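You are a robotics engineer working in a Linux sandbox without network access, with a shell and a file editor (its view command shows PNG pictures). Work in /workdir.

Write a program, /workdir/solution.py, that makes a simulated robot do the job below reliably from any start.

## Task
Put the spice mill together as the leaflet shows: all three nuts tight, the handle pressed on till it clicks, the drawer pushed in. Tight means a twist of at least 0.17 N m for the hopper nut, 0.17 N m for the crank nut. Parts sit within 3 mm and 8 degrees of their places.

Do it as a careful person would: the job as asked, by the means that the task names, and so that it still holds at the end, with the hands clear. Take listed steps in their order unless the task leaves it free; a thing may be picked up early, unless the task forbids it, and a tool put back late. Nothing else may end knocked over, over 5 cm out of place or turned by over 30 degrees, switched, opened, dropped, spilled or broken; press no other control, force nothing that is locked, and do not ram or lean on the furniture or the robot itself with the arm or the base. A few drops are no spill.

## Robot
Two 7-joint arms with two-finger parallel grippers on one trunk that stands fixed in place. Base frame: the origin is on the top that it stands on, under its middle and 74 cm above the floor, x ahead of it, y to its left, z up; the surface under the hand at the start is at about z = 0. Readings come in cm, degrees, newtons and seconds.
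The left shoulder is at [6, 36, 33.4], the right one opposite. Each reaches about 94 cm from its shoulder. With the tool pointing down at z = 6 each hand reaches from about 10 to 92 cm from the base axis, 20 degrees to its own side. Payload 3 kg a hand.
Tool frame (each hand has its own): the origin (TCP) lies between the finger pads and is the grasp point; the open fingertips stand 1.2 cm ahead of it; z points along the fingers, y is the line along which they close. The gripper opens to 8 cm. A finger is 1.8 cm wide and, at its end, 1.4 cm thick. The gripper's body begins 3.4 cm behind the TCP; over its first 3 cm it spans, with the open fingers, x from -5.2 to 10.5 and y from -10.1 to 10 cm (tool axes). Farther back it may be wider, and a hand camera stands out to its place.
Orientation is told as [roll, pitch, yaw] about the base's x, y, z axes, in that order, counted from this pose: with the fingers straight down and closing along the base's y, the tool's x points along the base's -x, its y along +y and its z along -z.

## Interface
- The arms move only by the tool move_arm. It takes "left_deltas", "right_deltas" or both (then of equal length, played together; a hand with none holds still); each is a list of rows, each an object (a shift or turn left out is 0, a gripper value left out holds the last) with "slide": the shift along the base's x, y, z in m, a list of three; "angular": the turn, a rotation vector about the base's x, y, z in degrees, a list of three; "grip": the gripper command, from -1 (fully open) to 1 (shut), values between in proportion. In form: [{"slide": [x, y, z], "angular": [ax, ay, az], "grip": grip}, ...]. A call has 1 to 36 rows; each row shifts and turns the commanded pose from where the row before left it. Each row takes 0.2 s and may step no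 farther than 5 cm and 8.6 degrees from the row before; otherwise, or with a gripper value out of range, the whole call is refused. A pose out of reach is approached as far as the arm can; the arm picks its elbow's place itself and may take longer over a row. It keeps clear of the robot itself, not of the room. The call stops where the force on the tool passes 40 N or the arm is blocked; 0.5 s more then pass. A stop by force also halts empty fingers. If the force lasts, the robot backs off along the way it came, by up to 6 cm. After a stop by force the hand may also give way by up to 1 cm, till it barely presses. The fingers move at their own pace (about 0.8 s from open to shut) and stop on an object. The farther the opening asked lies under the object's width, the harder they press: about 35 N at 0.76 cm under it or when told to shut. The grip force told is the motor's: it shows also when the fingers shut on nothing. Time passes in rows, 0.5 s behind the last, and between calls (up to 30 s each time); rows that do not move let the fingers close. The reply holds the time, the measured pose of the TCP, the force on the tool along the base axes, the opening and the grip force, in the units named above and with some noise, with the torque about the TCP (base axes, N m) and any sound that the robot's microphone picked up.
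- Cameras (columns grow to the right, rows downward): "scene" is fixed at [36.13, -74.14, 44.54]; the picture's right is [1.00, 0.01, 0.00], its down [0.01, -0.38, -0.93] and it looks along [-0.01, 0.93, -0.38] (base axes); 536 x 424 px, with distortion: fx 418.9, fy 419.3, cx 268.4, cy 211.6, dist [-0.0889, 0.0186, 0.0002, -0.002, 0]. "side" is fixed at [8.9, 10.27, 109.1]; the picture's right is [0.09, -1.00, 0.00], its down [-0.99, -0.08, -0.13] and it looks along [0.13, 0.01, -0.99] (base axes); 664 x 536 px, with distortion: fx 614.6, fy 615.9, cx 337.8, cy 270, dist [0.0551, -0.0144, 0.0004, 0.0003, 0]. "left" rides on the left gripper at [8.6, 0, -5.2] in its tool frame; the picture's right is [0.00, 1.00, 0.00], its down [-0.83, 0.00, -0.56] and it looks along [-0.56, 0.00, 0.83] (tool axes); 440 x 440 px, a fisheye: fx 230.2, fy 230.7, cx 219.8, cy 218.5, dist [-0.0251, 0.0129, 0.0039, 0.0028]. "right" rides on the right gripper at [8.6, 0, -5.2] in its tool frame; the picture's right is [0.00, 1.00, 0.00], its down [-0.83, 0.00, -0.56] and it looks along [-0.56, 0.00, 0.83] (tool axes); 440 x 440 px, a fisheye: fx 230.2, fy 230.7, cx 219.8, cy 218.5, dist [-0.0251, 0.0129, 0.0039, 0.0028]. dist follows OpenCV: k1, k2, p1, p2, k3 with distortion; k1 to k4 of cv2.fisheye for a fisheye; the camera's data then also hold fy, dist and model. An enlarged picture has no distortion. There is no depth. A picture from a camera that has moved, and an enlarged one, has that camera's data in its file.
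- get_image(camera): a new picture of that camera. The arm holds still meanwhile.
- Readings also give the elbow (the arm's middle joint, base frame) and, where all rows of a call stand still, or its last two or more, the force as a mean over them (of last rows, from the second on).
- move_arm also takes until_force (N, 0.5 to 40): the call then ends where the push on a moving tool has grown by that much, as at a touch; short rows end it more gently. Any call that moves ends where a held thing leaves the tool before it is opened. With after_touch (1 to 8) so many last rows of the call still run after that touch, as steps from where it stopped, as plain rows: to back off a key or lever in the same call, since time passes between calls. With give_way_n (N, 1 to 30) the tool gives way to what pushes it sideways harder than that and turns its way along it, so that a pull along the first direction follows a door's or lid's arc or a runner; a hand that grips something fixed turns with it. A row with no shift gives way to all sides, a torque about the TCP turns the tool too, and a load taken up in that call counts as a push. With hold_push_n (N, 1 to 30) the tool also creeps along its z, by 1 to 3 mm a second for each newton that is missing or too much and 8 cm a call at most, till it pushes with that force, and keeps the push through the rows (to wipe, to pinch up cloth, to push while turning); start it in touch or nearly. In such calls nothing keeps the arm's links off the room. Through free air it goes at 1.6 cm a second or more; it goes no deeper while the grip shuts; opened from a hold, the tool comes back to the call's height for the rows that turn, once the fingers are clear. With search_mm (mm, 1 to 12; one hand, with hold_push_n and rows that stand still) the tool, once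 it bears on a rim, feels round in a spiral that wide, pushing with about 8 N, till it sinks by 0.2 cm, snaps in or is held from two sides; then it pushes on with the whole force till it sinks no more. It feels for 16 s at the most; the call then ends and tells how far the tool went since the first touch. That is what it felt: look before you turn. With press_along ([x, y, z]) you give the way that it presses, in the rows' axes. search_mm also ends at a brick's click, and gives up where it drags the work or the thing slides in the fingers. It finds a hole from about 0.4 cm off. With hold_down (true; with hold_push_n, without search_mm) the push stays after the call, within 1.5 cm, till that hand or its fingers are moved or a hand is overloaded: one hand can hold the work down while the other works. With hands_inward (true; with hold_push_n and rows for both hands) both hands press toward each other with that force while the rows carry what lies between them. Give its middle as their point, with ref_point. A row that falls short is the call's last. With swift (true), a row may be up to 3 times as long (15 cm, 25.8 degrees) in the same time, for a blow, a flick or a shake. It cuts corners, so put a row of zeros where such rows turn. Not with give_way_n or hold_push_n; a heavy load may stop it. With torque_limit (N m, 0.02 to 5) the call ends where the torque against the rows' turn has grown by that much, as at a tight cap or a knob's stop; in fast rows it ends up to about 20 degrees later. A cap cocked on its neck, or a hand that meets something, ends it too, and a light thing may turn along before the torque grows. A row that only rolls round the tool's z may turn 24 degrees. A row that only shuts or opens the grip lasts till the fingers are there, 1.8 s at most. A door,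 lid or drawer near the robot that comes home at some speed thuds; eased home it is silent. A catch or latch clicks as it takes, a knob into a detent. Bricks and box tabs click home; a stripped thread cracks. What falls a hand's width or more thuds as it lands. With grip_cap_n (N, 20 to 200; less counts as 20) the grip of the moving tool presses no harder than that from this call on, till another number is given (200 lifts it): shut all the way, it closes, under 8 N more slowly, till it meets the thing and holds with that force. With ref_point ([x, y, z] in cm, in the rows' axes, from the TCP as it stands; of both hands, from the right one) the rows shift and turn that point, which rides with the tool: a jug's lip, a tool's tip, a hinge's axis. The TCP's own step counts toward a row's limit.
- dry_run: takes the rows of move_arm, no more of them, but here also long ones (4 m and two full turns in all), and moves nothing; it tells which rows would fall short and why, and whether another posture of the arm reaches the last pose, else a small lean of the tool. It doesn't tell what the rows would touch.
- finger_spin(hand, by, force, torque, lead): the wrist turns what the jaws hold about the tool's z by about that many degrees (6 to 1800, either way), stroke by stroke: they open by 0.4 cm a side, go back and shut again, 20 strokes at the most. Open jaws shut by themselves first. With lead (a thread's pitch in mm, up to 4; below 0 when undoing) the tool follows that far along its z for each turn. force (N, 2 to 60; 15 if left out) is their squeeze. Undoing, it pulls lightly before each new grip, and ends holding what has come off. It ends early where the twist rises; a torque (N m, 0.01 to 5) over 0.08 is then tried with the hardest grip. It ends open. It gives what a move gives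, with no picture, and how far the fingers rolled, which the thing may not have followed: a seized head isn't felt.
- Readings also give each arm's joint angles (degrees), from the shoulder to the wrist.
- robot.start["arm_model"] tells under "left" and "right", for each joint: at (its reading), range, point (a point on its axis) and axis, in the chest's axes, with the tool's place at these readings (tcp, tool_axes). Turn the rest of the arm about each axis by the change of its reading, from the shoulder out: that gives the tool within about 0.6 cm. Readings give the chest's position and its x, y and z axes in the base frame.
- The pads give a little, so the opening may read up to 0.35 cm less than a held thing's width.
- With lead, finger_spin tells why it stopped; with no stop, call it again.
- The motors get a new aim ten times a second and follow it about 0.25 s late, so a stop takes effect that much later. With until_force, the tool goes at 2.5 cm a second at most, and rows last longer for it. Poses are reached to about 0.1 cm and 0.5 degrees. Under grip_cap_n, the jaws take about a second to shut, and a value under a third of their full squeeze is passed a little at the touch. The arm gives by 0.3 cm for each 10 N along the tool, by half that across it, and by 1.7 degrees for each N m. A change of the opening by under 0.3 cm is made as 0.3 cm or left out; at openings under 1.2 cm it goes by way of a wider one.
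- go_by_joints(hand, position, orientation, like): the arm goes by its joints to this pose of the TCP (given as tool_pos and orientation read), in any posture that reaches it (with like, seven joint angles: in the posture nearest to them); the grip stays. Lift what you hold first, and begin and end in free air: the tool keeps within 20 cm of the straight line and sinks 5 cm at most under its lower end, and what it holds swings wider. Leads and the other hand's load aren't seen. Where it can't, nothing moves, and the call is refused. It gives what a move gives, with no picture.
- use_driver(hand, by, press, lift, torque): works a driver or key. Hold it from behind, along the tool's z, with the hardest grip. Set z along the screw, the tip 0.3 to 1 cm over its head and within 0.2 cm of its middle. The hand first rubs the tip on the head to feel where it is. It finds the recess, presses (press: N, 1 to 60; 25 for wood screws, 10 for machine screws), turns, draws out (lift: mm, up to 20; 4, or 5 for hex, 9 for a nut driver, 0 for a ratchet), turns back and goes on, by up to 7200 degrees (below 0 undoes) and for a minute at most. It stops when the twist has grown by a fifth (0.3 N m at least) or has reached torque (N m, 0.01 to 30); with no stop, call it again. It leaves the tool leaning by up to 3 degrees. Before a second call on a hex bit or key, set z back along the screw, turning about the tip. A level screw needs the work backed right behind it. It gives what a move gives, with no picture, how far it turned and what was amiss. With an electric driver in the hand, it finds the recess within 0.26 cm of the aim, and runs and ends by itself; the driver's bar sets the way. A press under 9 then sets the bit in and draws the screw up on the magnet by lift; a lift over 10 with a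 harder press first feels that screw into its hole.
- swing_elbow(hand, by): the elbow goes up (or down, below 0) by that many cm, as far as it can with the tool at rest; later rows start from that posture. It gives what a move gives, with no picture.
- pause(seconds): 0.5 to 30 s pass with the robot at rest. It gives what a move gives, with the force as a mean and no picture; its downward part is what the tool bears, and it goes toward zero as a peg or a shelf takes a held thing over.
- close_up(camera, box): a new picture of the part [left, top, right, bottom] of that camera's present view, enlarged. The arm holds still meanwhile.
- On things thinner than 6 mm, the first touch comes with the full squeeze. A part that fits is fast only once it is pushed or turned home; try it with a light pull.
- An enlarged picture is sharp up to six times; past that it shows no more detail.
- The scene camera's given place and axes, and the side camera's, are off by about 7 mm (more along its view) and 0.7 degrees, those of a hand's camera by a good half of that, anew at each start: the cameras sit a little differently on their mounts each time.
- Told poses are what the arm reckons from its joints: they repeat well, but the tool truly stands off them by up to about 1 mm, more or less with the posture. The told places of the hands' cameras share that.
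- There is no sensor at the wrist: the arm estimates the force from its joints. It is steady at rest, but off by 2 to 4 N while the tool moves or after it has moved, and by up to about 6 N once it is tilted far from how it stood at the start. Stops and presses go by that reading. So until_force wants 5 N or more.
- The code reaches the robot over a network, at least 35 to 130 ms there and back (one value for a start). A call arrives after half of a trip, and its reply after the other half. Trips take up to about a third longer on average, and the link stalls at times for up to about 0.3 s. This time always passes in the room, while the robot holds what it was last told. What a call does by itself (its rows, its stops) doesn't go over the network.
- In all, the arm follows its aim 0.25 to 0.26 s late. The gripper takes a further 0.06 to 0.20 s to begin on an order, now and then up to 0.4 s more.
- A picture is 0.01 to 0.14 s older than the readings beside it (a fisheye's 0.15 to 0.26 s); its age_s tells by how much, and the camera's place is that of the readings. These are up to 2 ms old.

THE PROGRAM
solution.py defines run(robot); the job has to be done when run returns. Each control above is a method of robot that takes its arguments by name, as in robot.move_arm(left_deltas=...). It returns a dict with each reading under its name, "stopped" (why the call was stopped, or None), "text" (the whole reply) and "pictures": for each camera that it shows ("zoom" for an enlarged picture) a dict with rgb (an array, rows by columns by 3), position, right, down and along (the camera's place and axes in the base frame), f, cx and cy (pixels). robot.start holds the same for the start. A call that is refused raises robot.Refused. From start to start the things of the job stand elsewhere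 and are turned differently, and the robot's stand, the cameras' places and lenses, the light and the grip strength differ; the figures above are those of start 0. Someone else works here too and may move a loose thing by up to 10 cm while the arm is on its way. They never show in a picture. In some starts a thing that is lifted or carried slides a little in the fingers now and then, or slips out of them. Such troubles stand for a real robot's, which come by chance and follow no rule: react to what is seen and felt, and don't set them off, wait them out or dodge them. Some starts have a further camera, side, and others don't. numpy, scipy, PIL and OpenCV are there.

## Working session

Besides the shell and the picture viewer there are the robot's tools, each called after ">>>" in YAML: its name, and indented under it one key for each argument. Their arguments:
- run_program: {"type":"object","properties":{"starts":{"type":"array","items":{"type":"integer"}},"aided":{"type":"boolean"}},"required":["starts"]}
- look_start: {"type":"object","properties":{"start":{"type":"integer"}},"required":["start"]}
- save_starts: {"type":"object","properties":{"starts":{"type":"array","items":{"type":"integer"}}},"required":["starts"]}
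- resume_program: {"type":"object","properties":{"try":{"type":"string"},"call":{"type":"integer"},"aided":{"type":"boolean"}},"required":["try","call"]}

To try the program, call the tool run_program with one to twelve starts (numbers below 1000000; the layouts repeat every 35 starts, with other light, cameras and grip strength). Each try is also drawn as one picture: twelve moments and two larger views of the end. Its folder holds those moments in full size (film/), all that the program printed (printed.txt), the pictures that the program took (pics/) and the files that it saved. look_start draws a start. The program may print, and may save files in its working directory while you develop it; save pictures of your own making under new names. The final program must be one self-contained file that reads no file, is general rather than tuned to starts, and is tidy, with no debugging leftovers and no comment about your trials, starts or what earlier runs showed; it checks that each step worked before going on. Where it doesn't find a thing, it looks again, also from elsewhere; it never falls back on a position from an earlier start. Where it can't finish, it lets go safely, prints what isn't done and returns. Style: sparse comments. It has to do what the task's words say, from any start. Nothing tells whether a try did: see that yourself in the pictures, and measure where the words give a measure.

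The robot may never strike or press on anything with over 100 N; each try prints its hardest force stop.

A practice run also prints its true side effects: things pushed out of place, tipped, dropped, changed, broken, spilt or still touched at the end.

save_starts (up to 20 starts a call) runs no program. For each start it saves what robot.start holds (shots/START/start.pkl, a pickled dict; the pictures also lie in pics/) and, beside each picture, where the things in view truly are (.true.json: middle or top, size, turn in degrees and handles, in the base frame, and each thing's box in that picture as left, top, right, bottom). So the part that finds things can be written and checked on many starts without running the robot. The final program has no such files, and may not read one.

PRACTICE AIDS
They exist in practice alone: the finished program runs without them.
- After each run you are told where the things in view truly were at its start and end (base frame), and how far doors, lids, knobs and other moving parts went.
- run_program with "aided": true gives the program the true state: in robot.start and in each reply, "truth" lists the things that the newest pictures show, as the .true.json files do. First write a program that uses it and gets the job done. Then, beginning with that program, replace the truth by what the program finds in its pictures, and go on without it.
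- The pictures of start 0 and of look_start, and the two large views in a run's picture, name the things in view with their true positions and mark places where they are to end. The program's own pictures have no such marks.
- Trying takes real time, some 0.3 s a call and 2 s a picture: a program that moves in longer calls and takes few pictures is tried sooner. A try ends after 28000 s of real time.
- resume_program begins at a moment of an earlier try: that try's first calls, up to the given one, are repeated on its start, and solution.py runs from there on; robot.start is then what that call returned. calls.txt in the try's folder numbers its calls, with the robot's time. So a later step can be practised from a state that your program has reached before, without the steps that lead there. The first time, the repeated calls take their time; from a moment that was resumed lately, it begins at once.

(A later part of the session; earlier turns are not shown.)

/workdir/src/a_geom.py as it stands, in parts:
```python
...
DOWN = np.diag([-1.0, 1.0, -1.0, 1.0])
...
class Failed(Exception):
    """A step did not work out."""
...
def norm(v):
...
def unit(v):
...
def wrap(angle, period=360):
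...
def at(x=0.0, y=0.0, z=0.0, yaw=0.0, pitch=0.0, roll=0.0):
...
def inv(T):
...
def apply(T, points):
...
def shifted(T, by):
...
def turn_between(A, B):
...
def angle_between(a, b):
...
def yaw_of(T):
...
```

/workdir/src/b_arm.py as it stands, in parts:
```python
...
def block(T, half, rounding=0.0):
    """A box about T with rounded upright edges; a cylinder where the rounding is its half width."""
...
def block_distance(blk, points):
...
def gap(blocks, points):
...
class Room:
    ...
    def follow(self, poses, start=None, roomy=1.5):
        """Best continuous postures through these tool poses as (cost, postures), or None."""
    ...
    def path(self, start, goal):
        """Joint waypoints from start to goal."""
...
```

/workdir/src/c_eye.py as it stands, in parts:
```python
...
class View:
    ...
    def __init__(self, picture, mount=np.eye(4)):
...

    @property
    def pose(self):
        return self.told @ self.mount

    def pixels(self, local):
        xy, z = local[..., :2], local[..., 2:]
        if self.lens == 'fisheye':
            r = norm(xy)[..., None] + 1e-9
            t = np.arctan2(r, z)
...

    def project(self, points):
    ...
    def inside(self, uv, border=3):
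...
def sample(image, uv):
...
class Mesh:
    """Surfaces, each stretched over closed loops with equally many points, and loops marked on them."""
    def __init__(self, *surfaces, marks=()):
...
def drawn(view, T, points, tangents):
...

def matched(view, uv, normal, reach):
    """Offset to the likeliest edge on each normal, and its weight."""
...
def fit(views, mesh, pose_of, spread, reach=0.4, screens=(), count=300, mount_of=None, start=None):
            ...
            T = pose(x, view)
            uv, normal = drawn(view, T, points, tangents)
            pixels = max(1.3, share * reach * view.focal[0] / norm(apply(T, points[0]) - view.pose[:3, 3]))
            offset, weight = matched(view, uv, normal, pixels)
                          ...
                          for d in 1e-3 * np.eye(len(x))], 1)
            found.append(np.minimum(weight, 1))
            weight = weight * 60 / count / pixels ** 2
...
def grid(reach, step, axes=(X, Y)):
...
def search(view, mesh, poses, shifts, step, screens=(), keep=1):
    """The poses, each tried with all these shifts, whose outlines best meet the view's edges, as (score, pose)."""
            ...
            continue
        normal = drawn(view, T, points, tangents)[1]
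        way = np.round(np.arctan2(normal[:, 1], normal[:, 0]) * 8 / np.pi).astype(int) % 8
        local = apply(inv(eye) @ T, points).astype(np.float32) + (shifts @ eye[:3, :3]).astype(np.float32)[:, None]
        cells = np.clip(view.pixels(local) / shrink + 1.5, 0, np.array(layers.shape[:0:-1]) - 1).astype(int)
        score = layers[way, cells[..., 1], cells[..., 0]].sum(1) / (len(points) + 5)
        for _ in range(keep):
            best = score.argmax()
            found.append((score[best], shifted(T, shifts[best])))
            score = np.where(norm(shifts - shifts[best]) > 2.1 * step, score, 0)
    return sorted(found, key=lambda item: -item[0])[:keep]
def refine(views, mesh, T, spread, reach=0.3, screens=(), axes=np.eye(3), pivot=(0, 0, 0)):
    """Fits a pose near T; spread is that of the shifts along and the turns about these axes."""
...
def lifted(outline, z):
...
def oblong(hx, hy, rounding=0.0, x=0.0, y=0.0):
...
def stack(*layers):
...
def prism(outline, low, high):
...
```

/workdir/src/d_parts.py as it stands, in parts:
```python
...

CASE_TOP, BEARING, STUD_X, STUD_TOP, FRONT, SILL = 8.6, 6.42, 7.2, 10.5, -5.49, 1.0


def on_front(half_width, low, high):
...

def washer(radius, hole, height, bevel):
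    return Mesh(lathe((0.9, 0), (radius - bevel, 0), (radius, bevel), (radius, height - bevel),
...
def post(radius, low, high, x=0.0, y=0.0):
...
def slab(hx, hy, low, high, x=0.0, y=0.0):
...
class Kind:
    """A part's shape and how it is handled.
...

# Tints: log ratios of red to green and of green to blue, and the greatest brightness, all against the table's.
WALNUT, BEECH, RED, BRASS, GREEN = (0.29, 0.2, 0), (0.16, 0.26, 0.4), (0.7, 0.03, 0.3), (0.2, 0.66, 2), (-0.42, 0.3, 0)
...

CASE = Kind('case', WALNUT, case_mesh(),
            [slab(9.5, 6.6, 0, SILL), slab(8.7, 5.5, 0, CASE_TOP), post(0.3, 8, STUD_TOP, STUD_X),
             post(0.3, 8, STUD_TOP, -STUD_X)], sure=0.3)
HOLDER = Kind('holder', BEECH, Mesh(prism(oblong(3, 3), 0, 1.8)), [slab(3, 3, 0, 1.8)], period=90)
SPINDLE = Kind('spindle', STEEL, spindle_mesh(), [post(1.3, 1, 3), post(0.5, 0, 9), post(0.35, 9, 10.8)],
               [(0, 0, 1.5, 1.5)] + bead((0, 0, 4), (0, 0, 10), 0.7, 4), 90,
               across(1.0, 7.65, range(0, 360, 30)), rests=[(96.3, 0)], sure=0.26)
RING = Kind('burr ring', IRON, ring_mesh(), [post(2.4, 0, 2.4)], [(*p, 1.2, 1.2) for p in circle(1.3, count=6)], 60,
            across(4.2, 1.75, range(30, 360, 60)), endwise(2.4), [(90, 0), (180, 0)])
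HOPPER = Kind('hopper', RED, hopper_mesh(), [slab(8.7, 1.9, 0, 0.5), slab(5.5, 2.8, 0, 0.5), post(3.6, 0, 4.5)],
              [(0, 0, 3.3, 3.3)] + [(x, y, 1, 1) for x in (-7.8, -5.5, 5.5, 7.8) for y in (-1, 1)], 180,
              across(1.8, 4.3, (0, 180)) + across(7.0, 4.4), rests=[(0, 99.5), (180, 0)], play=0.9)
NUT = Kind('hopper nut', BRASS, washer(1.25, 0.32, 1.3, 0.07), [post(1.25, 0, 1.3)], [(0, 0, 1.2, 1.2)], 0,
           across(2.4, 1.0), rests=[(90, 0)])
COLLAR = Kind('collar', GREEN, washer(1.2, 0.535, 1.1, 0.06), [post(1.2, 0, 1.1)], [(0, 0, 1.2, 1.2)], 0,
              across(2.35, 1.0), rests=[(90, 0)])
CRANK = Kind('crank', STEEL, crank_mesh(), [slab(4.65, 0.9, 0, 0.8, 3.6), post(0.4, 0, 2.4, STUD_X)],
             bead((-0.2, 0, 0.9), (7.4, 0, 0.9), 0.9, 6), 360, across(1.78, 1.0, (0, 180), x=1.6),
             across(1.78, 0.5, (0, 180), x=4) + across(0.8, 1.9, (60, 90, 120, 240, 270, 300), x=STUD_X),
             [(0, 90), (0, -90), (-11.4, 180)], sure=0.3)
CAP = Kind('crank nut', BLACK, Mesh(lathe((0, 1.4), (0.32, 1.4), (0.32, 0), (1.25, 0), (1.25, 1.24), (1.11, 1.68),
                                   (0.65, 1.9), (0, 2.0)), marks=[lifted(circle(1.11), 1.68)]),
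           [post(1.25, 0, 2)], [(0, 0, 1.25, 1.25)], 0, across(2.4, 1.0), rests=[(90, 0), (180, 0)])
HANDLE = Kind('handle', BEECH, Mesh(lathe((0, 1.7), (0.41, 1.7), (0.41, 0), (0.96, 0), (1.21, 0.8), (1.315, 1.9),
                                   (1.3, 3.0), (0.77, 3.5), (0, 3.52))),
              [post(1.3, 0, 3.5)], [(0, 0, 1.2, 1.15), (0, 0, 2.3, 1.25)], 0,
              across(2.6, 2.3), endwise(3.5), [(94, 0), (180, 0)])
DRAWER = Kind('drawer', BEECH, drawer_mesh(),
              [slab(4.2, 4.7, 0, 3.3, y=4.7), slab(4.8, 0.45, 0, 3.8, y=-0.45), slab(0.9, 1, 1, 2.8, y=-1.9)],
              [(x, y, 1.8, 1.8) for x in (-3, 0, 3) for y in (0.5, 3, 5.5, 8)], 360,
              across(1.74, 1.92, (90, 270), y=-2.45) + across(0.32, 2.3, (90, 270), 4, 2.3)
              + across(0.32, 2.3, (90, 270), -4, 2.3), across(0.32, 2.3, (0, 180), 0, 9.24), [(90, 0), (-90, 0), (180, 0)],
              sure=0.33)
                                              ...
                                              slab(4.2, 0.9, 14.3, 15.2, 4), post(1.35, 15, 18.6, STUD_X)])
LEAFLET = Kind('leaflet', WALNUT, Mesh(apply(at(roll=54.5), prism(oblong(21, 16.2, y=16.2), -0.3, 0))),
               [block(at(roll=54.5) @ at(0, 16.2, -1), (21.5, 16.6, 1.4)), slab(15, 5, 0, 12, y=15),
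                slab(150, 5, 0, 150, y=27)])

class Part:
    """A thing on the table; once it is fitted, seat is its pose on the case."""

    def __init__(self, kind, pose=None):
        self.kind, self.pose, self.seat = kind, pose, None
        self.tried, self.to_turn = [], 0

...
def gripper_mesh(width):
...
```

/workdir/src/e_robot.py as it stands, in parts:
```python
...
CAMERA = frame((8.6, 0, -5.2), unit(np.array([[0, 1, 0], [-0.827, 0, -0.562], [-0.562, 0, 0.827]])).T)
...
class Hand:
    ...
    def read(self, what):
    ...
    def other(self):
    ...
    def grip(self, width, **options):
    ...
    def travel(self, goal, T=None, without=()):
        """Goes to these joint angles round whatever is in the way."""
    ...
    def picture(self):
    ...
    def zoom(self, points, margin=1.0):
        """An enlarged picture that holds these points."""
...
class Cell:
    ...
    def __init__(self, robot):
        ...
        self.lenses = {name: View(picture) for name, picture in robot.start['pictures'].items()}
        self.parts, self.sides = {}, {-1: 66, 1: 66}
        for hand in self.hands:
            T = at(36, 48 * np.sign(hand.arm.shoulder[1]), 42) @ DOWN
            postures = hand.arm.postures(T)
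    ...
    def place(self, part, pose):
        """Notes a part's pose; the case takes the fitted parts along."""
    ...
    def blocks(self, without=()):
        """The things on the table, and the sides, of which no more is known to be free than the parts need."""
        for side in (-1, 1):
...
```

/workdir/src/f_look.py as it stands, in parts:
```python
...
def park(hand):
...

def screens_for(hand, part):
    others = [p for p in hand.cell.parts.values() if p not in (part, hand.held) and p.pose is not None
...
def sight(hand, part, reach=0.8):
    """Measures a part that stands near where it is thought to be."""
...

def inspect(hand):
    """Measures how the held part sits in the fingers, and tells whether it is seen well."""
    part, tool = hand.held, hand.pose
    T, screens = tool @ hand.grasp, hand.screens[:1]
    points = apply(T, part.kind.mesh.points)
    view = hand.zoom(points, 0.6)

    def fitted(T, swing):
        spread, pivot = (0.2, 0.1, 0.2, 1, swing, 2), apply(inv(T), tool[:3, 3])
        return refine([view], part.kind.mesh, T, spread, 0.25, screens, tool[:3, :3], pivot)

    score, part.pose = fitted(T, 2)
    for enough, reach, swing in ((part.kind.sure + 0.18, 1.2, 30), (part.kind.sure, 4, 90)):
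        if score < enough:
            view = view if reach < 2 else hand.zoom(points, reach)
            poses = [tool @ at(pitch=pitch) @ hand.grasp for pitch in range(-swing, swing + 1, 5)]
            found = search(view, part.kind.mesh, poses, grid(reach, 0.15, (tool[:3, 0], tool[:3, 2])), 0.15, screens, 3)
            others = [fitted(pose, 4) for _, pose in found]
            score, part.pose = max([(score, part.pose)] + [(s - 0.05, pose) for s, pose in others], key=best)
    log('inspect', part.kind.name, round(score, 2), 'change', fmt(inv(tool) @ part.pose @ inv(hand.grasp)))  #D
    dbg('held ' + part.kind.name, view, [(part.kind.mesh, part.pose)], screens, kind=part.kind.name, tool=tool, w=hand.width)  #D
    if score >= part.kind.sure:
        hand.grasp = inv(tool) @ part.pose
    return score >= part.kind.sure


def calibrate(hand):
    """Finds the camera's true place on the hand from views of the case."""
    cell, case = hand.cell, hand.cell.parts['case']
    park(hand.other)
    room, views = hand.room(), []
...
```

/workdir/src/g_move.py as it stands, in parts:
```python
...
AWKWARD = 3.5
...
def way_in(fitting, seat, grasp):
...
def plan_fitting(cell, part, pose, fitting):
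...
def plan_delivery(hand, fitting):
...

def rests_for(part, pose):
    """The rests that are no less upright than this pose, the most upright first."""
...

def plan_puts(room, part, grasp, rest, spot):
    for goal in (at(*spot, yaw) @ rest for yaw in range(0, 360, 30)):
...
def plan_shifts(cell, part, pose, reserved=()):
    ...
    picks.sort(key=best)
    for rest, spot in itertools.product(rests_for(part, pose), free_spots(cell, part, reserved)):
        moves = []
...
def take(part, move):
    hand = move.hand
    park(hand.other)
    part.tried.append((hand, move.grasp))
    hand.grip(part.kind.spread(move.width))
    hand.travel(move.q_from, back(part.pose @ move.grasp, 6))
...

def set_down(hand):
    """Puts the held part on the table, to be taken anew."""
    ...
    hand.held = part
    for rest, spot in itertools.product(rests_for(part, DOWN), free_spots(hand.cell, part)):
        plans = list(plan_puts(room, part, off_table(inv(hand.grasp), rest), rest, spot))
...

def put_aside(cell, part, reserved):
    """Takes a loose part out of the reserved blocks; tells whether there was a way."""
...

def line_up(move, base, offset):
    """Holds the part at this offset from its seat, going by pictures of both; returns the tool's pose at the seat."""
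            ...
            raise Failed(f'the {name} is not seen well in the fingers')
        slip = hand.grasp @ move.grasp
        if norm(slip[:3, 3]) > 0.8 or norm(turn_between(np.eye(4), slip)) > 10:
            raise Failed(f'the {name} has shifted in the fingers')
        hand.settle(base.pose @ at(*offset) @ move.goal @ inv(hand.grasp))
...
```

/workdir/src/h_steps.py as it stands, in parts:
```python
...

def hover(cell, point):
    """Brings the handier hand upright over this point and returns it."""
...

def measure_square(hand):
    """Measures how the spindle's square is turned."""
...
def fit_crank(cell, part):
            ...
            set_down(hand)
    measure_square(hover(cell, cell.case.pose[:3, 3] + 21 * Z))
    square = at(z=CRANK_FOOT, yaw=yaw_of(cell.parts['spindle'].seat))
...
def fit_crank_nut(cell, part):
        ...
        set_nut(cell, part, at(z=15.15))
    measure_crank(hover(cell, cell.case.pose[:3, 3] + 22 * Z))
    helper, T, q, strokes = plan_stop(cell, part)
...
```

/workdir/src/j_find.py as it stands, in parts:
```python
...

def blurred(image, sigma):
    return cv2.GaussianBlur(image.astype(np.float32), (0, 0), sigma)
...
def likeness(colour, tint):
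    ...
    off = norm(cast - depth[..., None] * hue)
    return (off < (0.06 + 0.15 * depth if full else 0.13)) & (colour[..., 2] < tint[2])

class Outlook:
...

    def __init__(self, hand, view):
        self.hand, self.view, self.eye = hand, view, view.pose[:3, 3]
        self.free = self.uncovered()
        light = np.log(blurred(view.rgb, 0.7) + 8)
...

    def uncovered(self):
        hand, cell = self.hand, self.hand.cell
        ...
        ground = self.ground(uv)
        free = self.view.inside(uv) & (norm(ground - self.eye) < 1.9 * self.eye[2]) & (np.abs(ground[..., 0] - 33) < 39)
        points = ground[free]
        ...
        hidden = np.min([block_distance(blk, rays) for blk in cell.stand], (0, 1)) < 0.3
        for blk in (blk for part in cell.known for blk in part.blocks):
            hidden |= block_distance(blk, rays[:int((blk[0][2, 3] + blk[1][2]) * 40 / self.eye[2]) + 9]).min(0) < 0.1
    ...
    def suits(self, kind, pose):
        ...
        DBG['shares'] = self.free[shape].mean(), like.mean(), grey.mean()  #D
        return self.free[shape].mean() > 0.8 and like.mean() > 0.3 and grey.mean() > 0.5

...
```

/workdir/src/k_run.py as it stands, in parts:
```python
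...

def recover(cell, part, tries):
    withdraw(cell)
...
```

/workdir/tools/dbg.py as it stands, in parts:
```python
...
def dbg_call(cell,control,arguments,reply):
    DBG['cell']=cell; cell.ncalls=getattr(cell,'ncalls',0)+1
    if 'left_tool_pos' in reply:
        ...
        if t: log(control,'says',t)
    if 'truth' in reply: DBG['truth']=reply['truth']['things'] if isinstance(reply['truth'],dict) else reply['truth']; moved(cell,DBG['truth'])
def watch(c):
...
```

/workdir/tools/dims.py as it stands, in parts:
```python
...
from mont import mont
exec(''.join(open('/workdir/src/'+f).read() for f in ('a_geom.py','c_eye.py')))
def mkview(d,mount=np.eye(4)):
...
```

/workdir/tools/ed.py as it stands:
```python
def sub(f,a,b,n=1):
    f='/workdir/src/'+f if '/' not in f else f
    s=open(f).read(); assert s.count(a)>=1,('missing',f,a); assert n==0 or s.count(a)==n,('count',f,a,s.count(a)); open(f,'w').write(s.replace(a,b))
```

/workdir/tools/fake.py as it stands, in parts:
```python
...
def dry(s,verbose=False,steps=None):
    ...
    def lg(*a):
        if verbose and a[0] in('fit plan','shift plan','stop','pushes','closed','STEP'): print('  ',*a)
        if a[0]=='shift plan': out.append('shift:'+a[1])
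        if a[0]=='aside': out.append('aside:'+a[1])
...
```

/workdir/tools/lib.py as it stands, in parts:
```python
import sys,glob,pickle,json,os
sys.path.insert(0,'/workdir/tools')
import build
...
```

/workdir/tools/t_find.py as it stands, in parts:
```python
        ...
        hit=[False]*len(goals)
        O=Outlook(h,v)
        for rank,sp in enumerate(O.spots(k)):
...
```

View /workdir/v/m.png

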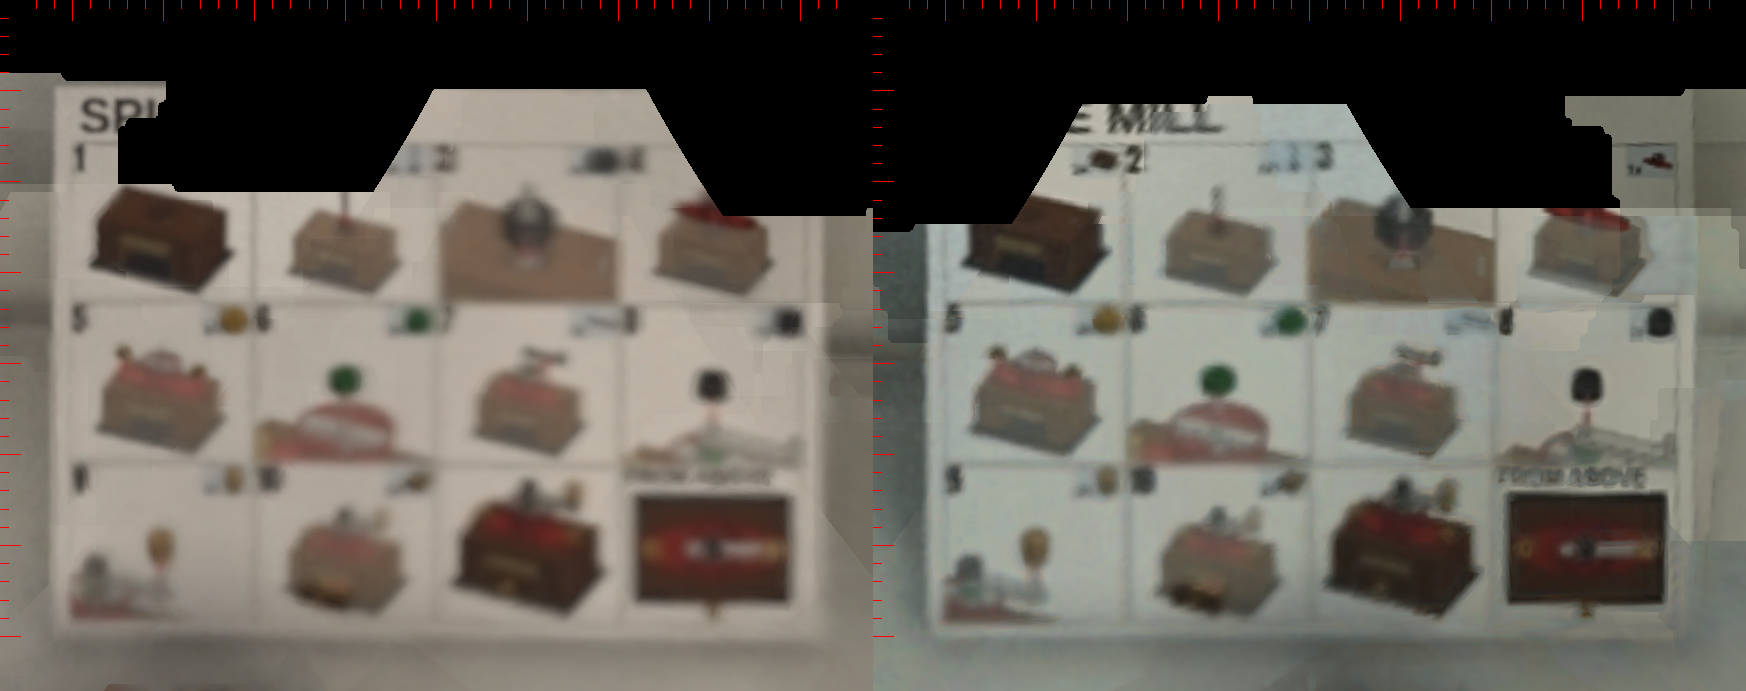

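```bash
cd /workdir && cat > /tmp/e.py <<'EOF'
import sys,re; sys.path.insert(0,'/workdir/tools')
from ed import sub
def between(f,a,b,new):
    s=open('/workdir/src/'+f).read(); i=s.index(a); j=s.index(b,i) if b else len(s)
    open('/workdir/src/'+f,'w').write(s[:i]+new+s[j:])
between('d_parts.py',"LEAFLET = Kind(","\n\nclass Part",'''LEAFLET = Kind('leaflet', WALNUT, leaflet_mesh(),
               [block(SHEET @ at(0, 15.2, -1), (21.5, 15.8, 1.4)), slab(15, 5, 0, 12, y=15)])
''')
sub('d_parts.py','''def washer(''','''def leaflet_mesh():
    panels = [lifted(oblong(4.3, 3.0, x=15.3, y=4.8), 0), lifted(oblong(4.9, 2.3, x=5.1, y=20.7), 0)]
    return Mesh(apply(SHEET, prism(oblong(21, 15.2, y=15.2), -0.1, 0)), marks=apply(SHEET, panels))


def washer(''')
sub('d_parts.py',"CASE_TOP, BEARING, STUD_X, STUD_TOP, FRONT, SILL = 8.6, 6.42, 7.2, 10.5, -5.49, 1.0\n","CASE_TOP, BEARING, STUD_X, STUD_TOP, FRONT, SILL = 8.6, 6.42, 7.2, 10.5, -5.49, 1.0\nSHEET, IN_HOLDER = at(z=0.25, roll=60), at(z=0.8)\n")
between('d_parts.py',"# Tints:","\nCASE = Kind",'''# A colour against the table's: log ratios of red to green and of green to blue, the greatest brightness, and the
# share of a part that shows it at the least.
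Tint = collections.namedtuple('Tint', 'red yellow bright share')
WALNUT, BEECH, RED = Tint(0.29, 0.2, 0, 0.25), Tint(0.16, 0.26, 0.4, 0.55), Tint(0.7, 0.03, 0.3, 0.15)
BRASS, GREEN = Tint(0.2, 0.66, 2, 0.2), Tint(-0.42, 0.3, 0, 0.5)
STEEL, IRON, BLACK = Tint(0, 0, 2, 0.8), Tint(0, 0, -0.3, 0.35), Tint(0, 0, -0.6, 0.5)
''')
sub('d_parts.py',"rests=[(96.3, 0)], sure=0.26)","rests=[(96.3, 0)], sure=0.33)")
sub('d_parts.py',"(-11.4, 180)], sure=0.3)","(-11.4, 180)], sure=0.35)")
between('d_parts.py','''    @property
    def rests(self):''','''    @property
    def middle''','')
sub('d_parts.py',"self.tried, self.to_turn = [], 0","self.tried, self.to_turn, self.tumbled = [], 0, False")
sub('d_parts.py','''    @property
    def middle(self):''','''    @property
    def rests(self):
        """The ways it may lie on the table, the likeliest first."""
        usual = self.kind.rests[self.kind in (SPINDLE, HANDLE)]
        return [usual] + [rest for rest in self.kind.rests if rest is not usual and self.tumbled and self.kind is not SPINDLE]

    @property
    def middle(self):''')
sub('j_find.py',"< tint[2])","< tint.bright)")
sub('j_find.py',"like.mean() > 0.3 and","like.mean() > kind.tint.share and")
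sub('j_find.py',"def __init__(self, hand, view):","def __init__(self, hand, view, known):")
sub('j_find.py',"self.free = self.uncovered()","self.free = self.uncovered(known)")
sub('j_find.py',"def uncovered(self):","def uncovered(self, known):")
sub('j_find.py',"for part in cell.known for blk","for part in known for blk")
sub('j_find.py',"(np.abs(ground[..., 0] - 33) < 39)","(block_distance(WORKTOP, ground) < 0)")
sub('j_find.py',"def blurred(",'''WORKTOP, SURE = slab(39, 76, -1, 1, x=33), 0.5
LOOKOUTS = [(42, 18), (42, 46), (30, 2), (52, 34), (26, 56)]


def blurred(''')
open('/workdir/src/j_find.py','a').write('''

def locate(outlook, part):
    """Tries the likeliest places for the part in enlarged pictures; returns its pose, or None."""
    hand, kind = outlook.hand, part.kind
    guesses = [match(outlook.view, kind, part.rests, spot, 0.5 * kind.radius + 0.6, hand.screens)
               for spot in outlook.spots(kind)]
    guesses = [guess for guess in guesses if guess[0] > 0.35 and outlook.suits(kind, guess[1])]
    for first, pose in sorted(guesses, key=best, reverse=True)[:3]:
        view = hand.zoom(apply(pose, kind.mesh.points), 1.5)
        score, pose = match(view, kind, part.rests, apply(pose, kind.middle), 1.3, hand.screens)
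        dbg_found(outlook, part, view, first, score, pose)  #D
        if score > SURE and outlook.suits(kind, pose):
            return pose


def locate_leaflet(outlook, part):
    view, screens = outlook.view, outlook.hand.screens
    poses = [at(x, y, 0, yaw) for x in (44, 52, 60) for y in range(-48, 49, 8) for yaw in range(-105, -74, 3)]
    poses = [T for T in poses if view.inside(view.project(apply(T, part.kind.mesh.points))).mean() > 0.7]
    found = search(view, part.kind.mesh, poses, grid(5.8, 0.5), 0.5, screens, 4) if poses else []
    fits = [refine([view], part.kind.mesh, T, (1, 1, 0.3, 0.5, 0.5, 3), 1.0, screens) for _, T in found]
    score, pose = max(fits, key=best, default=(0, None))
    dbg_found(outlook, part, view, score, score, pose)  #D
    return at(*pose[:2, 3], 0, yaw_of(pose)) if score > SURE else None


def locate_spindle(outlook, part):
    """The spindle stands in its holder, or else it lies on the table."""
    hand, holder = outlook.hand, outlook.hand.cell.parts['holder']
    if holder.pose is not None and norm((holder.middle - outlook.eye)[:2]) < 0.8 * outlook.eye[2]:
        standing = Part(SPINDLE, holder.pose @ IN_HOLDER)
        if outlook.view.inside(outlook.view.project(standing.points)).all():
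            view, screens = hand.zoom(standing.points), hand.screens + [(HOLDER.mesh, holder.pose)]
            score, pose = refine([view], SPINDLE.mesh, standing.pose, (0.2, 0.2, 0, 0, 0, 10), 0.3, screens)
            dbg_found(outlook, part, view, score, score, pose)  #D
            if score > 0.4:
                return pose
    return locate(outlook, part) if part.tumbled else None


def scan(hand, wanted):
    """Looks for the wanted parts from where the hand stands, and takes those it finds off the list."""
    cell, view, outlook = hand.cell, hand.picture(), None
    dbg('wide', view, tool=hand.pose, w=hand.width, hand=hand.name, qs=[g.q for g in cell.hands])  #D
    for part in list(wanted):
        outlook = outlook or Outlook(hand, view, [other for other in cell.known if other not in wanted])
        pose = {LEAFLET: locate_leaflet, SPINDLE: locate_spindle}.get(part.kind, locate)(outlook, part)
        if pose is not None:
            if part.kind is CASE and part.pose is not None and pose[:3, 0] @ part.pose[:3, 0] < 0:
                pose = pose @ at(yaw=180)
            cell.place(part, pose)
            wanted.remove(part)
            outlook = None


def find(cell, wanted, lookouts):
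    """Goes from one lookout (point, distance, slant) to the next till the wanted parts are found."""
    wanted = list(wanted)
    for point, distance, slant in lookouts:
        if wanted:
            with contextlib.suppress(Failed):
                scan(look_at(cell, point, distance, slant, (0, 30, -30, 60, -60)), wanted)
    if wanted:
        raise Failed('not found: ' + ', '.join(part.kind.name for part in wanted))


def all_lookouts(near):
    points = [np.array((x, side * y, 0)) for side in ((1, -1) if near[1] > 0 else (-1, 1)) for x, y in LOOKOUTS]
    return [(point, 44, 20) for point in points] + [(point + (-5, 7, 0), 36, 28) for point in points[::-1]]


def face_front(cell):
    """Tells the case's front from its back by the dark opening for the drawer."""
    case = cell.case
    x, z = np.meshgrid(np.arange(-8, 8.1, 0.25), np.arange(1.8, 4, 0.25))
    face = np.stack([x, 0 * x + FRONT, z], -1)
    for pose in sorted((case.pose, case.pose @ at(yaw=180)), key=lambda T: -T[0, 1]):
        with contextlib.suppress(Failed):
            hand = look_at(cell, apply(pose, (0, FRONT, 3)), 36, 32, yaw_of(pose) + np.array([90, 70, 110, 50, 130]))
            sight(hand, case)
            view = hand.zoom(apply(pose, face).reshape(-1, 3))
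            red = np.log(sample(view.rgb[..., 0].astype(np.float32), view.project(apply(pose, face))) + 8)
            contrast = np.median(red[np.abs(x) < 3.5]) - np.median(red[np.abs(x) > 5])
            log('front', round(contrast, 2))  #D
            dbg('front', view)  #D
            return cell.place(case, case.pose @ at(yaw=180 * ((contrast < -0.4) != (pose[:3, 0] @ case.pose[:3, 0] > 0))))
    raise Failed("the case's front is not seen")


def survey(cell):
    """Finds all things, keeping above what is not yet seen."""
    kinds = (LEAFLET, CASE, HOPPER, DRAWER, HOLDER, SPINDLE, NUT, NUT, COLLAR, CAP, RING, HANDLE, CRANK)
    for kind in kinds:
        cell.parts[kind.name + ' 2' * (kind.name in cell.parts)] = Part(kind)
    leaflet, case, *others = cell.parts.values()
    cell.unseen = [slab(100, 100, 0, 12), slab(30, 100, 0, 27, x=76)]
    for hand in cell.hands:
        hand.grip(8)
    find(cell, [leaflet], [((62, y, 8), distance, 52) for distance in (50, 42) for y in (10, -14, 30, -32)])
    cell.unseen.pop()
    find(cell, [case], all_lookouts(Y))
    for hand in cell.hands:
        calibrate(hand)
    face_front(cell)
    find(cell, others, all_lookouts(-Y))
    cell.unseen.pop()
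    dbg_survey(cell)  #D


def find_again(cell, part):
    """Looks anew for the case and the part, unless a hand or the mill has it."""
    part.tumbled = part.kind is not CASE
    names = {SPINDLE: ['holder']}.get(part.kind, [])
    for thing in dict.fromkeys([cell.case, *(cell.parts[name] for name in names), part]):
        if thing.seat is None and thing in cell.known:
            point = thing.middle * (1, 1, 0)
            nearby = [(point + offset, 36, 20) for offset in (6 * X, 12 * Y, -12 * Y, -6 * X)]
            find(cell, [thing], nearby + all_lookouts(point))
''')
sub('e_robot.py',"self.parts, self.sides = {}, {-1: 66, 1: 66}","self.parts, self.sides, self.unseen = {}, {-1: 66, 1: 66}, []")
between('e_robot.py','''        """The things on the table, and the sides''','\n\n#' if False else None,'''        """The things on the table, the wall behind it, and the sides, of which no more is free than the parts need."""
        for side in (-1, 1):
            self.sides[side] = max([self.sides[side]] + [side * part.middle[1] + 14 for part in self.known])
        walls = [slab(50, 150, 0, 150, x=123.5)] + [slab(150, 50, 0, 150, y=side * (y + 50)) for side, y in self.sides.items()]
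        return walls + self.unseen + [blk for part in self.known if part not in without for blk in part.blocks]
''')
sub('f_look.py','''def screens_for(''','''def go_to_any(cell, poses):
    """Brings the handier hand to the handiest of these poses, the first ones preferred, and returns it."""
    plans = []
    for hand in cell.hands:
        room = hand.room(alone=True)
        for rank, T in enumerate(poses):
            plan = room.follow([T])
            if plan:
                cost = plan[0] + norm(plan[1][0] - hand.q) / 100 + rank / len(poses) + 3 * bool(hand.held)
                plans.append((cost, hand, T, plan[1][0]))
    if not plans:
        raise Failed('no hand gets there to look')
    _, hand, T, q = min(plans, key=best)
    park(hand.other)
    hand.travel(q, T)
    return hand


def look_at(cell, point, distance, slant, yaws):
    """Aims a hand's camera at the point, looking down at this slant in one of these directions."""
    aim = at(*-apply(CAMERA, distance * Z))
    return go_to_any(cell, [at(*point, yaw, 34 - slant) @ DOWN @ aim for yaw in yaws])


def screens_for(''')
between('h_steps.py','def hover(','def measure_square','''def hover(cell, height):
    return go_to_any(cell, [at(*cell.case.pose[:2, 3], height, yaw) @ DOWN for yaw in sorted(range(-180, 180, 30), key=abs)])


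''')
sub('h_steps.py',"hover(cell, cell.case.pose[:3, 3] + 21 * Z)","hover(cell, 21)")
sub('h_steps.py',"hover(cell, cell.case.pose[:3, 3] + 22 * Z)","hover(cell, 22)")
between('f_look.py',"def inspect(","def calibrate",'''def inspect(hand):
    """Measures how the held part sits in the fingers, and tells whether it is seen well."""
    part, tool = hand.held, hand.pose
    T, screens, mesh = tool @ hand.grasp, hand.screens[:1], part.kind.mesh
    points = apply(T, mesh.points)
    view = hand.zoom(points, 0.6)

    def fitted(pose, swing):
        spread, pivot = (0.2, 0.1, 0.2, 1, swing, 2), apply(inv(pose), tool[:3, 3])
        score, pose = refine([view], mesh, pose, spread, 0.25, screens, tool[:3, :3], pivot)
        slid = norm(apply(pose @ inv(T), tool[:3, 3]) - tool[:3, 3])
        return score - 0.015 * slid - norm(turn_between(T, pose)) / 500, pose

    score, part.pose = fitted(T, 2)
    if score < 0.6:
        down = unit(tool[2, 1] * tool[:3, 1] - Z)
        shifts = np.concatenate([grid(1.1, 0.15, (tool[:3, 0], tool[:3, 2])) + k * down for k in range(4)])
        view = view if score > part.kind.sure + 0.1 else hand.zoom(np.r_[points, points + 3 * down], 1)
        found = [search(view, mesh, [tool @ at(pitch=pitch) @ hand.grasp for pitch in pitches], shifts, 0.15, screens, 2)
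                 for pitches in (range(-8, 9, 4), range(12, 40, 5), range(-37, -11, 5), range(42, 90, 6), range(-84, -40, 6))]
        others = [fitted(pose, 4) for _, pose in itertools.chain(*found)]
        score, part.pose = max([(score, part.pose)] + [(s - 0.04, pose) for s, pose in others], key=best)
    log('inspect', part.kind.name, round(score, 2), 'change', fmt(inv(tool) @ part.pose @ inv(hand.grasp)), dbg_held(part))  #D
    dbg('held ' + part.kind.name, view, [(mesh, part.pose)], screens, kind=part.kind.name, tool=tool, w=hand.width, before=T)  #D
    if score >= part.kind.sure:
        hand.grasp = inv(tool) @ part.pose
    return score >= part.kind.sure


''')
sub('c_eye.py','''def matched(''','''def extent(uv):
    """A weight toward one for outlines that spread over enough of the picture to tell something."""
    cells = len(np.unique((uv // 4).astype(int), axis=0))
    return cells / (cells + 6)


def matched(''')
sub('c_eye.py',"found.append(np.minimum(weight, 1))","found.append(np.minimum(weight, 1) * extent(uv))")
sub('c_eye.py','''        normal = drawn(view, T, points, tangents)[1]
''','''        uv, normal = drawn(view, T, points, tangents)
''')
sub('c_eye.py',"sum(1) / (len(points) + 5)","sum(1) / (len(points) + 5) * extent(uv)")
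sub('c_eye.py',"            best = score.argmax()\n            found.append((score[best], shifted(T, shifts[best])))\n            score = np.where(norm(shifts - shifts[best])","            top = score.argmax()\n            found.append((score[top], shifted(T, shifts[top])))\n            score = np.where(norm(shifts - shifts[top])")
EOF
python3 /tmp/e.py; cat >> tools/ed.py <<'EOF'
def between(f,a,b,new):
    s=open('/workdir/src/'+f).read(); i=s.index(a); j=s.index(b,i) if b else len(s)
    open('/workdir/src/'+f,'w').write(s[:i]+new+s[j:])
EOF
cat >> tools/dbg.py <<'EOF'
def true_things(c):
    if not hasattr(c,'things'):
        c.things=layout_truth(c.robot) if 'truth' in c.robot.start and LAYOUTS else []
    return c.things
def dbg_found(o,part,view,first,score,pose):
    if pose is None: return
    c=o.hand.cell; k=part.kind; ok=o.suits(k,pose) if k not in(LEAFLET,) else None
    ps=[p for p in true_parts(true_things(c)).values() if p.kind is k]; err=''
    if ps:
        p=min(ps,key=lambda p:norm(p.middle-apply(pose,k.middle))); d=norm(p.middle-apply(pose,k.middle))
        a=abs(wrap(yaw_of(pose)-yaw_of(p.pose),k.period)) if k.period else angle_between(pose[:3,2],p.pose[:3,2])
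        err=f"{'RIGHT' if d<1.5 else 'FALSE'} off {d:.1f} turned {a:.0f}"
    log('found',k.name,round(first,2),round(score,2),ok,np.round(DBG.get('shares',0),2),err,pose[:2,3].round())
    dbg('far '+k.name,view,[(k.mesh,pose)],o.hand.screens,kind=k.name,tool=o.hand.pose,w=o.hand.width,err=err,score=score)
def dbg_survey(c):
    c.model={k:c.robot.start[k] for k in('arm_model','chest position')}
    T=true_parts(true_things(c)); out=[]
    for n,p in c.parts.items():
        ts=[t for t in T.values() if t.kind is p.kind]
        if not ts: continue
        t=min(ts,key=lambda t:norm(t.middle-p.middle)); k=p.kind; d=norm(t.middle-p.middle)
        a=abs(wrap(yaw_of(t.pose)-yaw_of(p.pose),k.period)) if k.period else angle_between(t.pose[:3,2],p.pose[:3,2])
        if d>.4 or a>5: out.append(f'{n} {d:.1f} {a:.0f}')
    log('SURVEY',out); checkpoint(c,'cal')
def dbg_held(part):
    ts=[t for t in DBG.get('truth',()) if TRUE.get(t['name'],(0,))[0] is part.kind]
    if not ts: return ''
    t=min(ts,key=lambda t:norm(part.middle-t['centre']))
    return f"err {norm(part.middle-t['centre']):.1f} tilt {t['tilt']}/{angle_between(part.pose[:3,2],Z):.0f}"
EOF
sed -i "s/    if 'truth' in reply: DBG\['truth'\]/    true_things(cell)\n    if 'truth' in reply: DBG['truth']/; s/    DBG\['cell'\]=cell; cell.ncalls/    DBG['cell']=cell; cell.ncalls/" tools/dbg.py
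cat > tools/x_4.py <<'EOF'
del STEPS[:]
DBG['watch']=False
def clear_away(c): pass
EOF
sed -i 's/O=Outlook(h,v)/O=Outlook(h,v,c.known)/' tools/t_find.py
cat > tools/t_a.py <<'EOF'
from lib import *
import lib,time
G=lib.__dict__; G['log']=lambda *a:0; DBG['save']=False
# slid spindle
d0=loadd('/workdir/runs/035_start2/d025*.pkl')[0]; g=inv(at(42.14,37.95,8.82,-94.8,19.9,0.2)@DOWN)@d0['poses'][0]
for f in ('d026','d027','d028','d029','d031'):
    d=loadd(f'/workdir/runs/035_start2/{f}*.pkl')[0]; v=mkview(d)
    class H: held=Part(SPINDLE); pose=d['tool']; grasp=g; screens=[(gripper_mesh(d['w']),d['tool'])]; zoom=staticmethod(lambda *a:v); width=1
    t=time.time(); r=inspect(H); print(f,r,fmt(inv(g)@inv(H.pose)@H.held.pose),round(time.time()-t,1))
for lab,s,v,sc,hn,qs in list(wide_views(starts=range(0,35,4)))[:26]:
    class O: view=v; hand=type('h',(),dict(screens=sc))
    out=[]; G['dbg_found']=lambda o,p,v,f,s,pose:out.append(round(s,2))
    t=time.time(); T=locate_leaflet(O,Part(LEAFLET)); P=true_parts(TRUTH[str(s)])['leaflet'].pose
    print(lab,out,None if T is None else fmt(inv(P)@T),round(time.time()-t,1))
EOF
cd tools; OMP_NUM_THREADS=1 python3 t_a.py
```

```text
d026 True [ 0.02  0.11 -2.61] ypr[ 0.   0.6 -0.4] 0.4
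d027 True [ 0.01  0.13 -2.48] ypr[0.3 0.5 0. ] 0.3
d028 True [ 0.89  0.35 -4.1 ] ypr[ 0.  -7.5  4. ] 0.3
d029 False [ 4.99  2.86 -2.01] ypr[ -4.6 -27.3  17. ] 0.3
d031 False [ 3.7   2.2  -1.74] ypr[ -2.1 -19.5  11.9] 0.3
s0l [np.float64(0.82)] [0.37 0.1  0.  ] ypr[-0.3  0.   0. ] 1.2
s0r [np.float64(0.73)] [-0.37  0.02  0.  ] ypr[-0.2  0.   0. ] 0.6
s4l [np.float64(0.45)] None 1.1
s4r [np.float64(0.68)] [-0.28 -0.11  0.  ] ypr[-1.1  0.   0. ] 0.8
s8l [np.float64(0.35)] None 0.7
s8r [np.float64(0.82)] [-0.39 -0.07  0.  ] ypr[-0.1  0.   0. ] 1.4
s12l [np.float64(0.65)] [0.67 0.55 0.  ] ypr[0.8 0.  0. ] 0.8
s12r [np.float64(0.78)] [-0.17 -0.31  0.  ] ypr[1.3 0.  0. ] 1.0
s16l [np.float64(0.8)] [-0.13 -0.22  0.  ] ypr[0.8 0.  0. ] 0.9
s16r [np.float64(0.82)] [0.25 0.2  0.  ] ypr[1.3 0.  0. ] 0.6
s20l [np.float64(0.78)] [0.04 0.11 0.  ] ypr[0.1 0.  0. ] 1.5
s20r [np.float64(0.86)] [ 0.29 -0.58  0.  ] ypr[0.1 0.  0. ] 1.0
s24l [np.float64(0.79)] [ 0.49 -0.28  0.  ] ypr[-0.8  0.   0. ] 1.2
s24r [np.float64(0.83)] [-0.07 -0.2   0.  ] ypr[0. 0. 0.] 1.2
s28l [np.float64(0.71)] [ 0.52 -0.28  0.  ] ypr[0.1 0.  0. ] 1.6
s28r [np.float64(0.81)] [0.4  0.64 0.  ] ypr[-0.5  0.   0. ] 0.9
s32l [np.float64(0.46)] None 1.1
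s32r [np.float64(0.7)] [-0.   -0.31  0.  ] ypr[0.4 0.  0. ] 1.0
031_start20d001 [np.float64(0.75)] [ 0.21 -0.07  0.  ] ypr[0. 0. 0.] 1.2
031_start20d004 [np.float64(0.8)] [-0.37 -0.32  0.  ] ypr[0.2 0.  0. ] 0.9
031_start20d005 [np.float64(0.63)] [ 0.18 -0.13  0.  ] ypr[-0.1  0.   0. ] 1.2
031_start20d007 [np.float64(0.8)] [0.09 0.07 0.  ] ypr[0.3 0.  0. ] 1.1
031_start20d009 [np.float64(0.78)] [ 0.63 -0.64  0.  ] ypr[0.1 0.  0. ] 1.2
031_start20d013 [np.float64(0.78)] [ 0.57 -0.69  0.  ] ypr[0.2 0.  0. ] 0.8
031_start20d017 [np.float64(0.74)] [ 0.48 -0.65  0.  ] ypr[-0.4  0.   0. ] 1.2
031_start20d019 [np.float64(0.85)] [ 0.49 -0.54  0.  ] ypr[0.2 0.  0. ] 1.1
```

```bash
cd /workdir && cat > /tmp/e.py <<'EOF'
import sys,re; sys.path.insert(0,'/workdir/tools')
from ed import sub,between
sub('j_find.py',"yaw_of(pose)) if score > SURE else None","yaw_of(pose)) if score > SURE + 0.08 else None")
between('g_move.py','def rests_for(','def plan_puts','''def places(cell, part, pose, reserved=()):
    """The rests that are no less upright than this pose, the most upright first, each with spots for it."""
    for rest in sorted(part.kind.rests, key=lambda T: -T[2, 2]):
        if part.kind is SPINDLE and rest[2, 2] > 0.9:
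            yield IN_HOLDER, cell.parts['holder'].pose[:3, 3]
        elif rest[2, 2] > pose[2, 2] - 0.3:
            yield from ((rest, spot) for spot in free_spots(cell, part, reserved))


''')
sub('g_move.py',"in itertools.product(rests_for(part, pose), free_spots(cell, part, reserved)):","in places(cell, part, pose, reserved):")
sub('g_move.py',"in itertools.product(rests_for(part, DOWN), free_spots(hand.cell, part)):","in places(hand.cell, part, DOWN, reserved):")
sub('g_move.py',"def set_down(hand):","def set_down(hand, reserved=()):")
between('g_move.py','def put_aside(','def line_up','''def steady(move):
    """Whether the held part still sits in the fingers as the move has it."""
    slip = move.hand.grasp @ move.grasp
    return norm(slip[:3, 3]) < 0.8 and norm(turn_between(np.eye(4), slip)) < 10


def shift_part(part, move, reserved=()):
    log('shift', part.kind.name, move.hand.name, round(move.cost, 2), fmt(part.pose @ move.grasp @ DOWN), fmt(move.goal))  #D
    take(part, move)
    if steady(move):
        put(move.hand, move.goal, move.q_to)
    else:
        set_down(move.hand, reserved)


def put_aside(cell, part, reserved):
    """Takes a loose part out of the reserved blocks; tells whether there was a way."""
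    move = min(itertools.islice(plan_shifts(cell, part, part.pose, reserved), 6), key=best, default=None)
    if move:
        shift_part(part, move, reserved)
    return bool(move)


def pick_up(cell, part, fitting):
    """Takes the part and returns the move that fits it, or else shifts it or a neighbour so that there will be one."""
    move = plan_fitting(cell, part, part.pose, fitting)
    shifts = (plan_shift(cell, part, part.pose, fitting, depth) for depth in range(1 if move else 3))
    shift = None if move and move.cost < AWKWARD else next(filter(None, shifts), None)
    if move and not (shift and shift.cost < move.cost):
        log('fit plan', part.kind.name, move.hand.name, round(move.cost, 2), move.width, fmt(move.grasp @ DOWN))  #D
        take(part, move)
        return move
    if shift:
        return shift_part(part, shift)
    neighbours = sorted(((gap(other.blocks, part.points), other) for other in cell.loose if other is not part), key=best)
    if not any(put_aside(cell, other, [post(8, 0, 5, *part.middle[:2])]) for away, other in neighbours if away < 12):
        raise Failed(f'no way to take the {part.kind.name}')


def fetch(cell, part, fitting):
    """Brings the part before its seat, setting it down on the way if it needs another grasp."""
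    for _ in range(8):
        hand = next((hand for hand in cell.hands if hand.held is part), None)
        move = plan_delivery(hand, fitting) if hand else pick_up(cell, part, fitting)
        if move and steady(move):
            move.hand.travel(move.q_to, way_in(fitting, move.goal, move.grasp)[0])
            return move
        if hand:
            set_down(hand)
    raise Failed(f'no way to bring the {part.kind.name} to its place')


''')
sub('g_move.py','''        slip = hand.grasp @ move.grasp
        if norm(slip[:3, 3]) > 0.8 or norm(turn_between(np.eye(4), slip)) > 10:
''','''        if not steady(move):
''')
sub('g_move.py','''    hand = move.hand
    park(hand.other)
    part.tried''','''    hand = move.hand
    hand.cell.suspect = part
    park(hand.other)
    part.tried''')
sub('e_robot.py',"        for hand in self.hands:\n            T = at(36","        self.suspect = None\n        for hand in self.hands:\n            T = at(36")
between('j_find.py','def find_again(',None,'''def find_again(cell):
    """Looks anew for the case and for the part that was last handled, unless a hand or the mill has it."""
    part = cell.suspect or cell.case
    part.tumbled = part.kind is not CASE
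    for thing in dict.fromkeys([cell.case, cell.parts['holder'] if part.kind is SPINDLE else part, part]):
        if thing.seat is not None or thing not in cell.known:
            continue
        if thing.pose[2, 3] > 5 and gap(cell.case.blocks, thing.points) < 9:
            with contextlib.suppress(Failed):
                sight(look_at(cell, thing.middle, 22, 30, range(0, 360, 30)), thing)
                continue
        point = thing.middle * (1, 1, 0)
        nearby = [(point + offset, 36, 20) for offset in (6 * X, 12 * Y, -12 * Y, -6 * X)]
        find(cell, [thing], nearby + all_lookouts(point))
''')
sub('k_run.py',"def recover(cell, part, tries):","def recover(cell, tries):")
sub('k_run.py',"find_again(cell, part)","find_again(cell)")
sub('k_run.py',"recover(cell, part, tries)","recover(cell, tries)")
EOF
python3 /tmp/e.py; sed -i "s/if a\[0\]=='shift plan'/if a[0]=='shift'/; s/'fit plan','shift plan'/'fit plan','shift'/" tools/fake.py; tools/all.sh -x 0 21; python3 tools/build.py tools/x_4.py
```

```text
0 FAIL collar on the spindle: no way to take the collar [shift:burr ring]  18s 1339deg
21 ok [shift:crank, shift:handle]  23s 3450deg
2315 lines
```

>>> run_program:
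  starts: [3]
  aided: true

```text
start 3: the program ran to its end; ended at 82 s after 63 calls; force stops 0; side effects: none; picture: runs/036_start3/film.png
truly, at the start (base frame, cm): spice mill case middle [18.9, 2.8, 5.3], turned 75.0 degrees; burr spindle middle [48.2, 19.4, 6.2], turned -78.0 degrees; burr ring middle [41.9, 2.1, 1.2], turned -160.0 degrees; mill hopper middle [24.8, 43.8, 2.3], turned -104.0 degrees; spindle collar middle [31.3, 19.4, 0.6], turned -54.0 degrees; mill crank middle [5.3, -11.5, 1.2], turned -70.0 degrees; mill drawer middle [31.4, -18.2, 1.9], turned 3.0 degrees; hopper nut middle [31.7, 13.2, 0.7], turned 16.0 degrees; hopper nut middle [43.5, 10.1, 0.7], turned -13.0 degrees; crank nut middle [40.2, -24.0, 1.0], turned -168.0 degrees; crank handle middle [33.9, -1.0, 1.3], turned -168.0 degrees; mill leaflet middle [63.9, 7.8, 13.3], turned -92.0 degrees; spindle holder middle [48.2, 19.4, 0.9], turned -78.0 degrees
truly, at the end (base frame, cm): spice mill case middle [18.9, 2.8, 5.3], turned 75.0 degrees; burr spindle middle [48.2, 19.4, 6.2], turned -78.0 degrees; burr ring middle [41.9, 2.1, 1.2], turned -160.0 degrees; mill hopper middle [24.8, 43.8, 2.3], turned -104.0 degrees; spindle collar middle [31.3, 19.4, 0.6], turned -54.0 degrees; mill crank middle [5.3, -11.5, 1.2], turned -70.0 degrees; mill drawer middle [31.4, -18.2, 1.9], turned 3.0 degrees; hopper nut middle [31.7, 13.2, 0.7], turned 16.0 degrees; hopper nut middle [43.5, 10.1, 0.7], turned -13.0 degrees; crank nut middle [40.2, -24.0, 1.0], turned -168.0 degrees; crank handle middle [33.9, -1.0, 1.3], turned -168.0 degrees; spindle holder middle [48.2, 19.4, 0.9], turned -78.0 degrees; mill leaflet middle [63.9, 7.8, 13.3], turned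 -92.0 degrees
the spice mill is together
```

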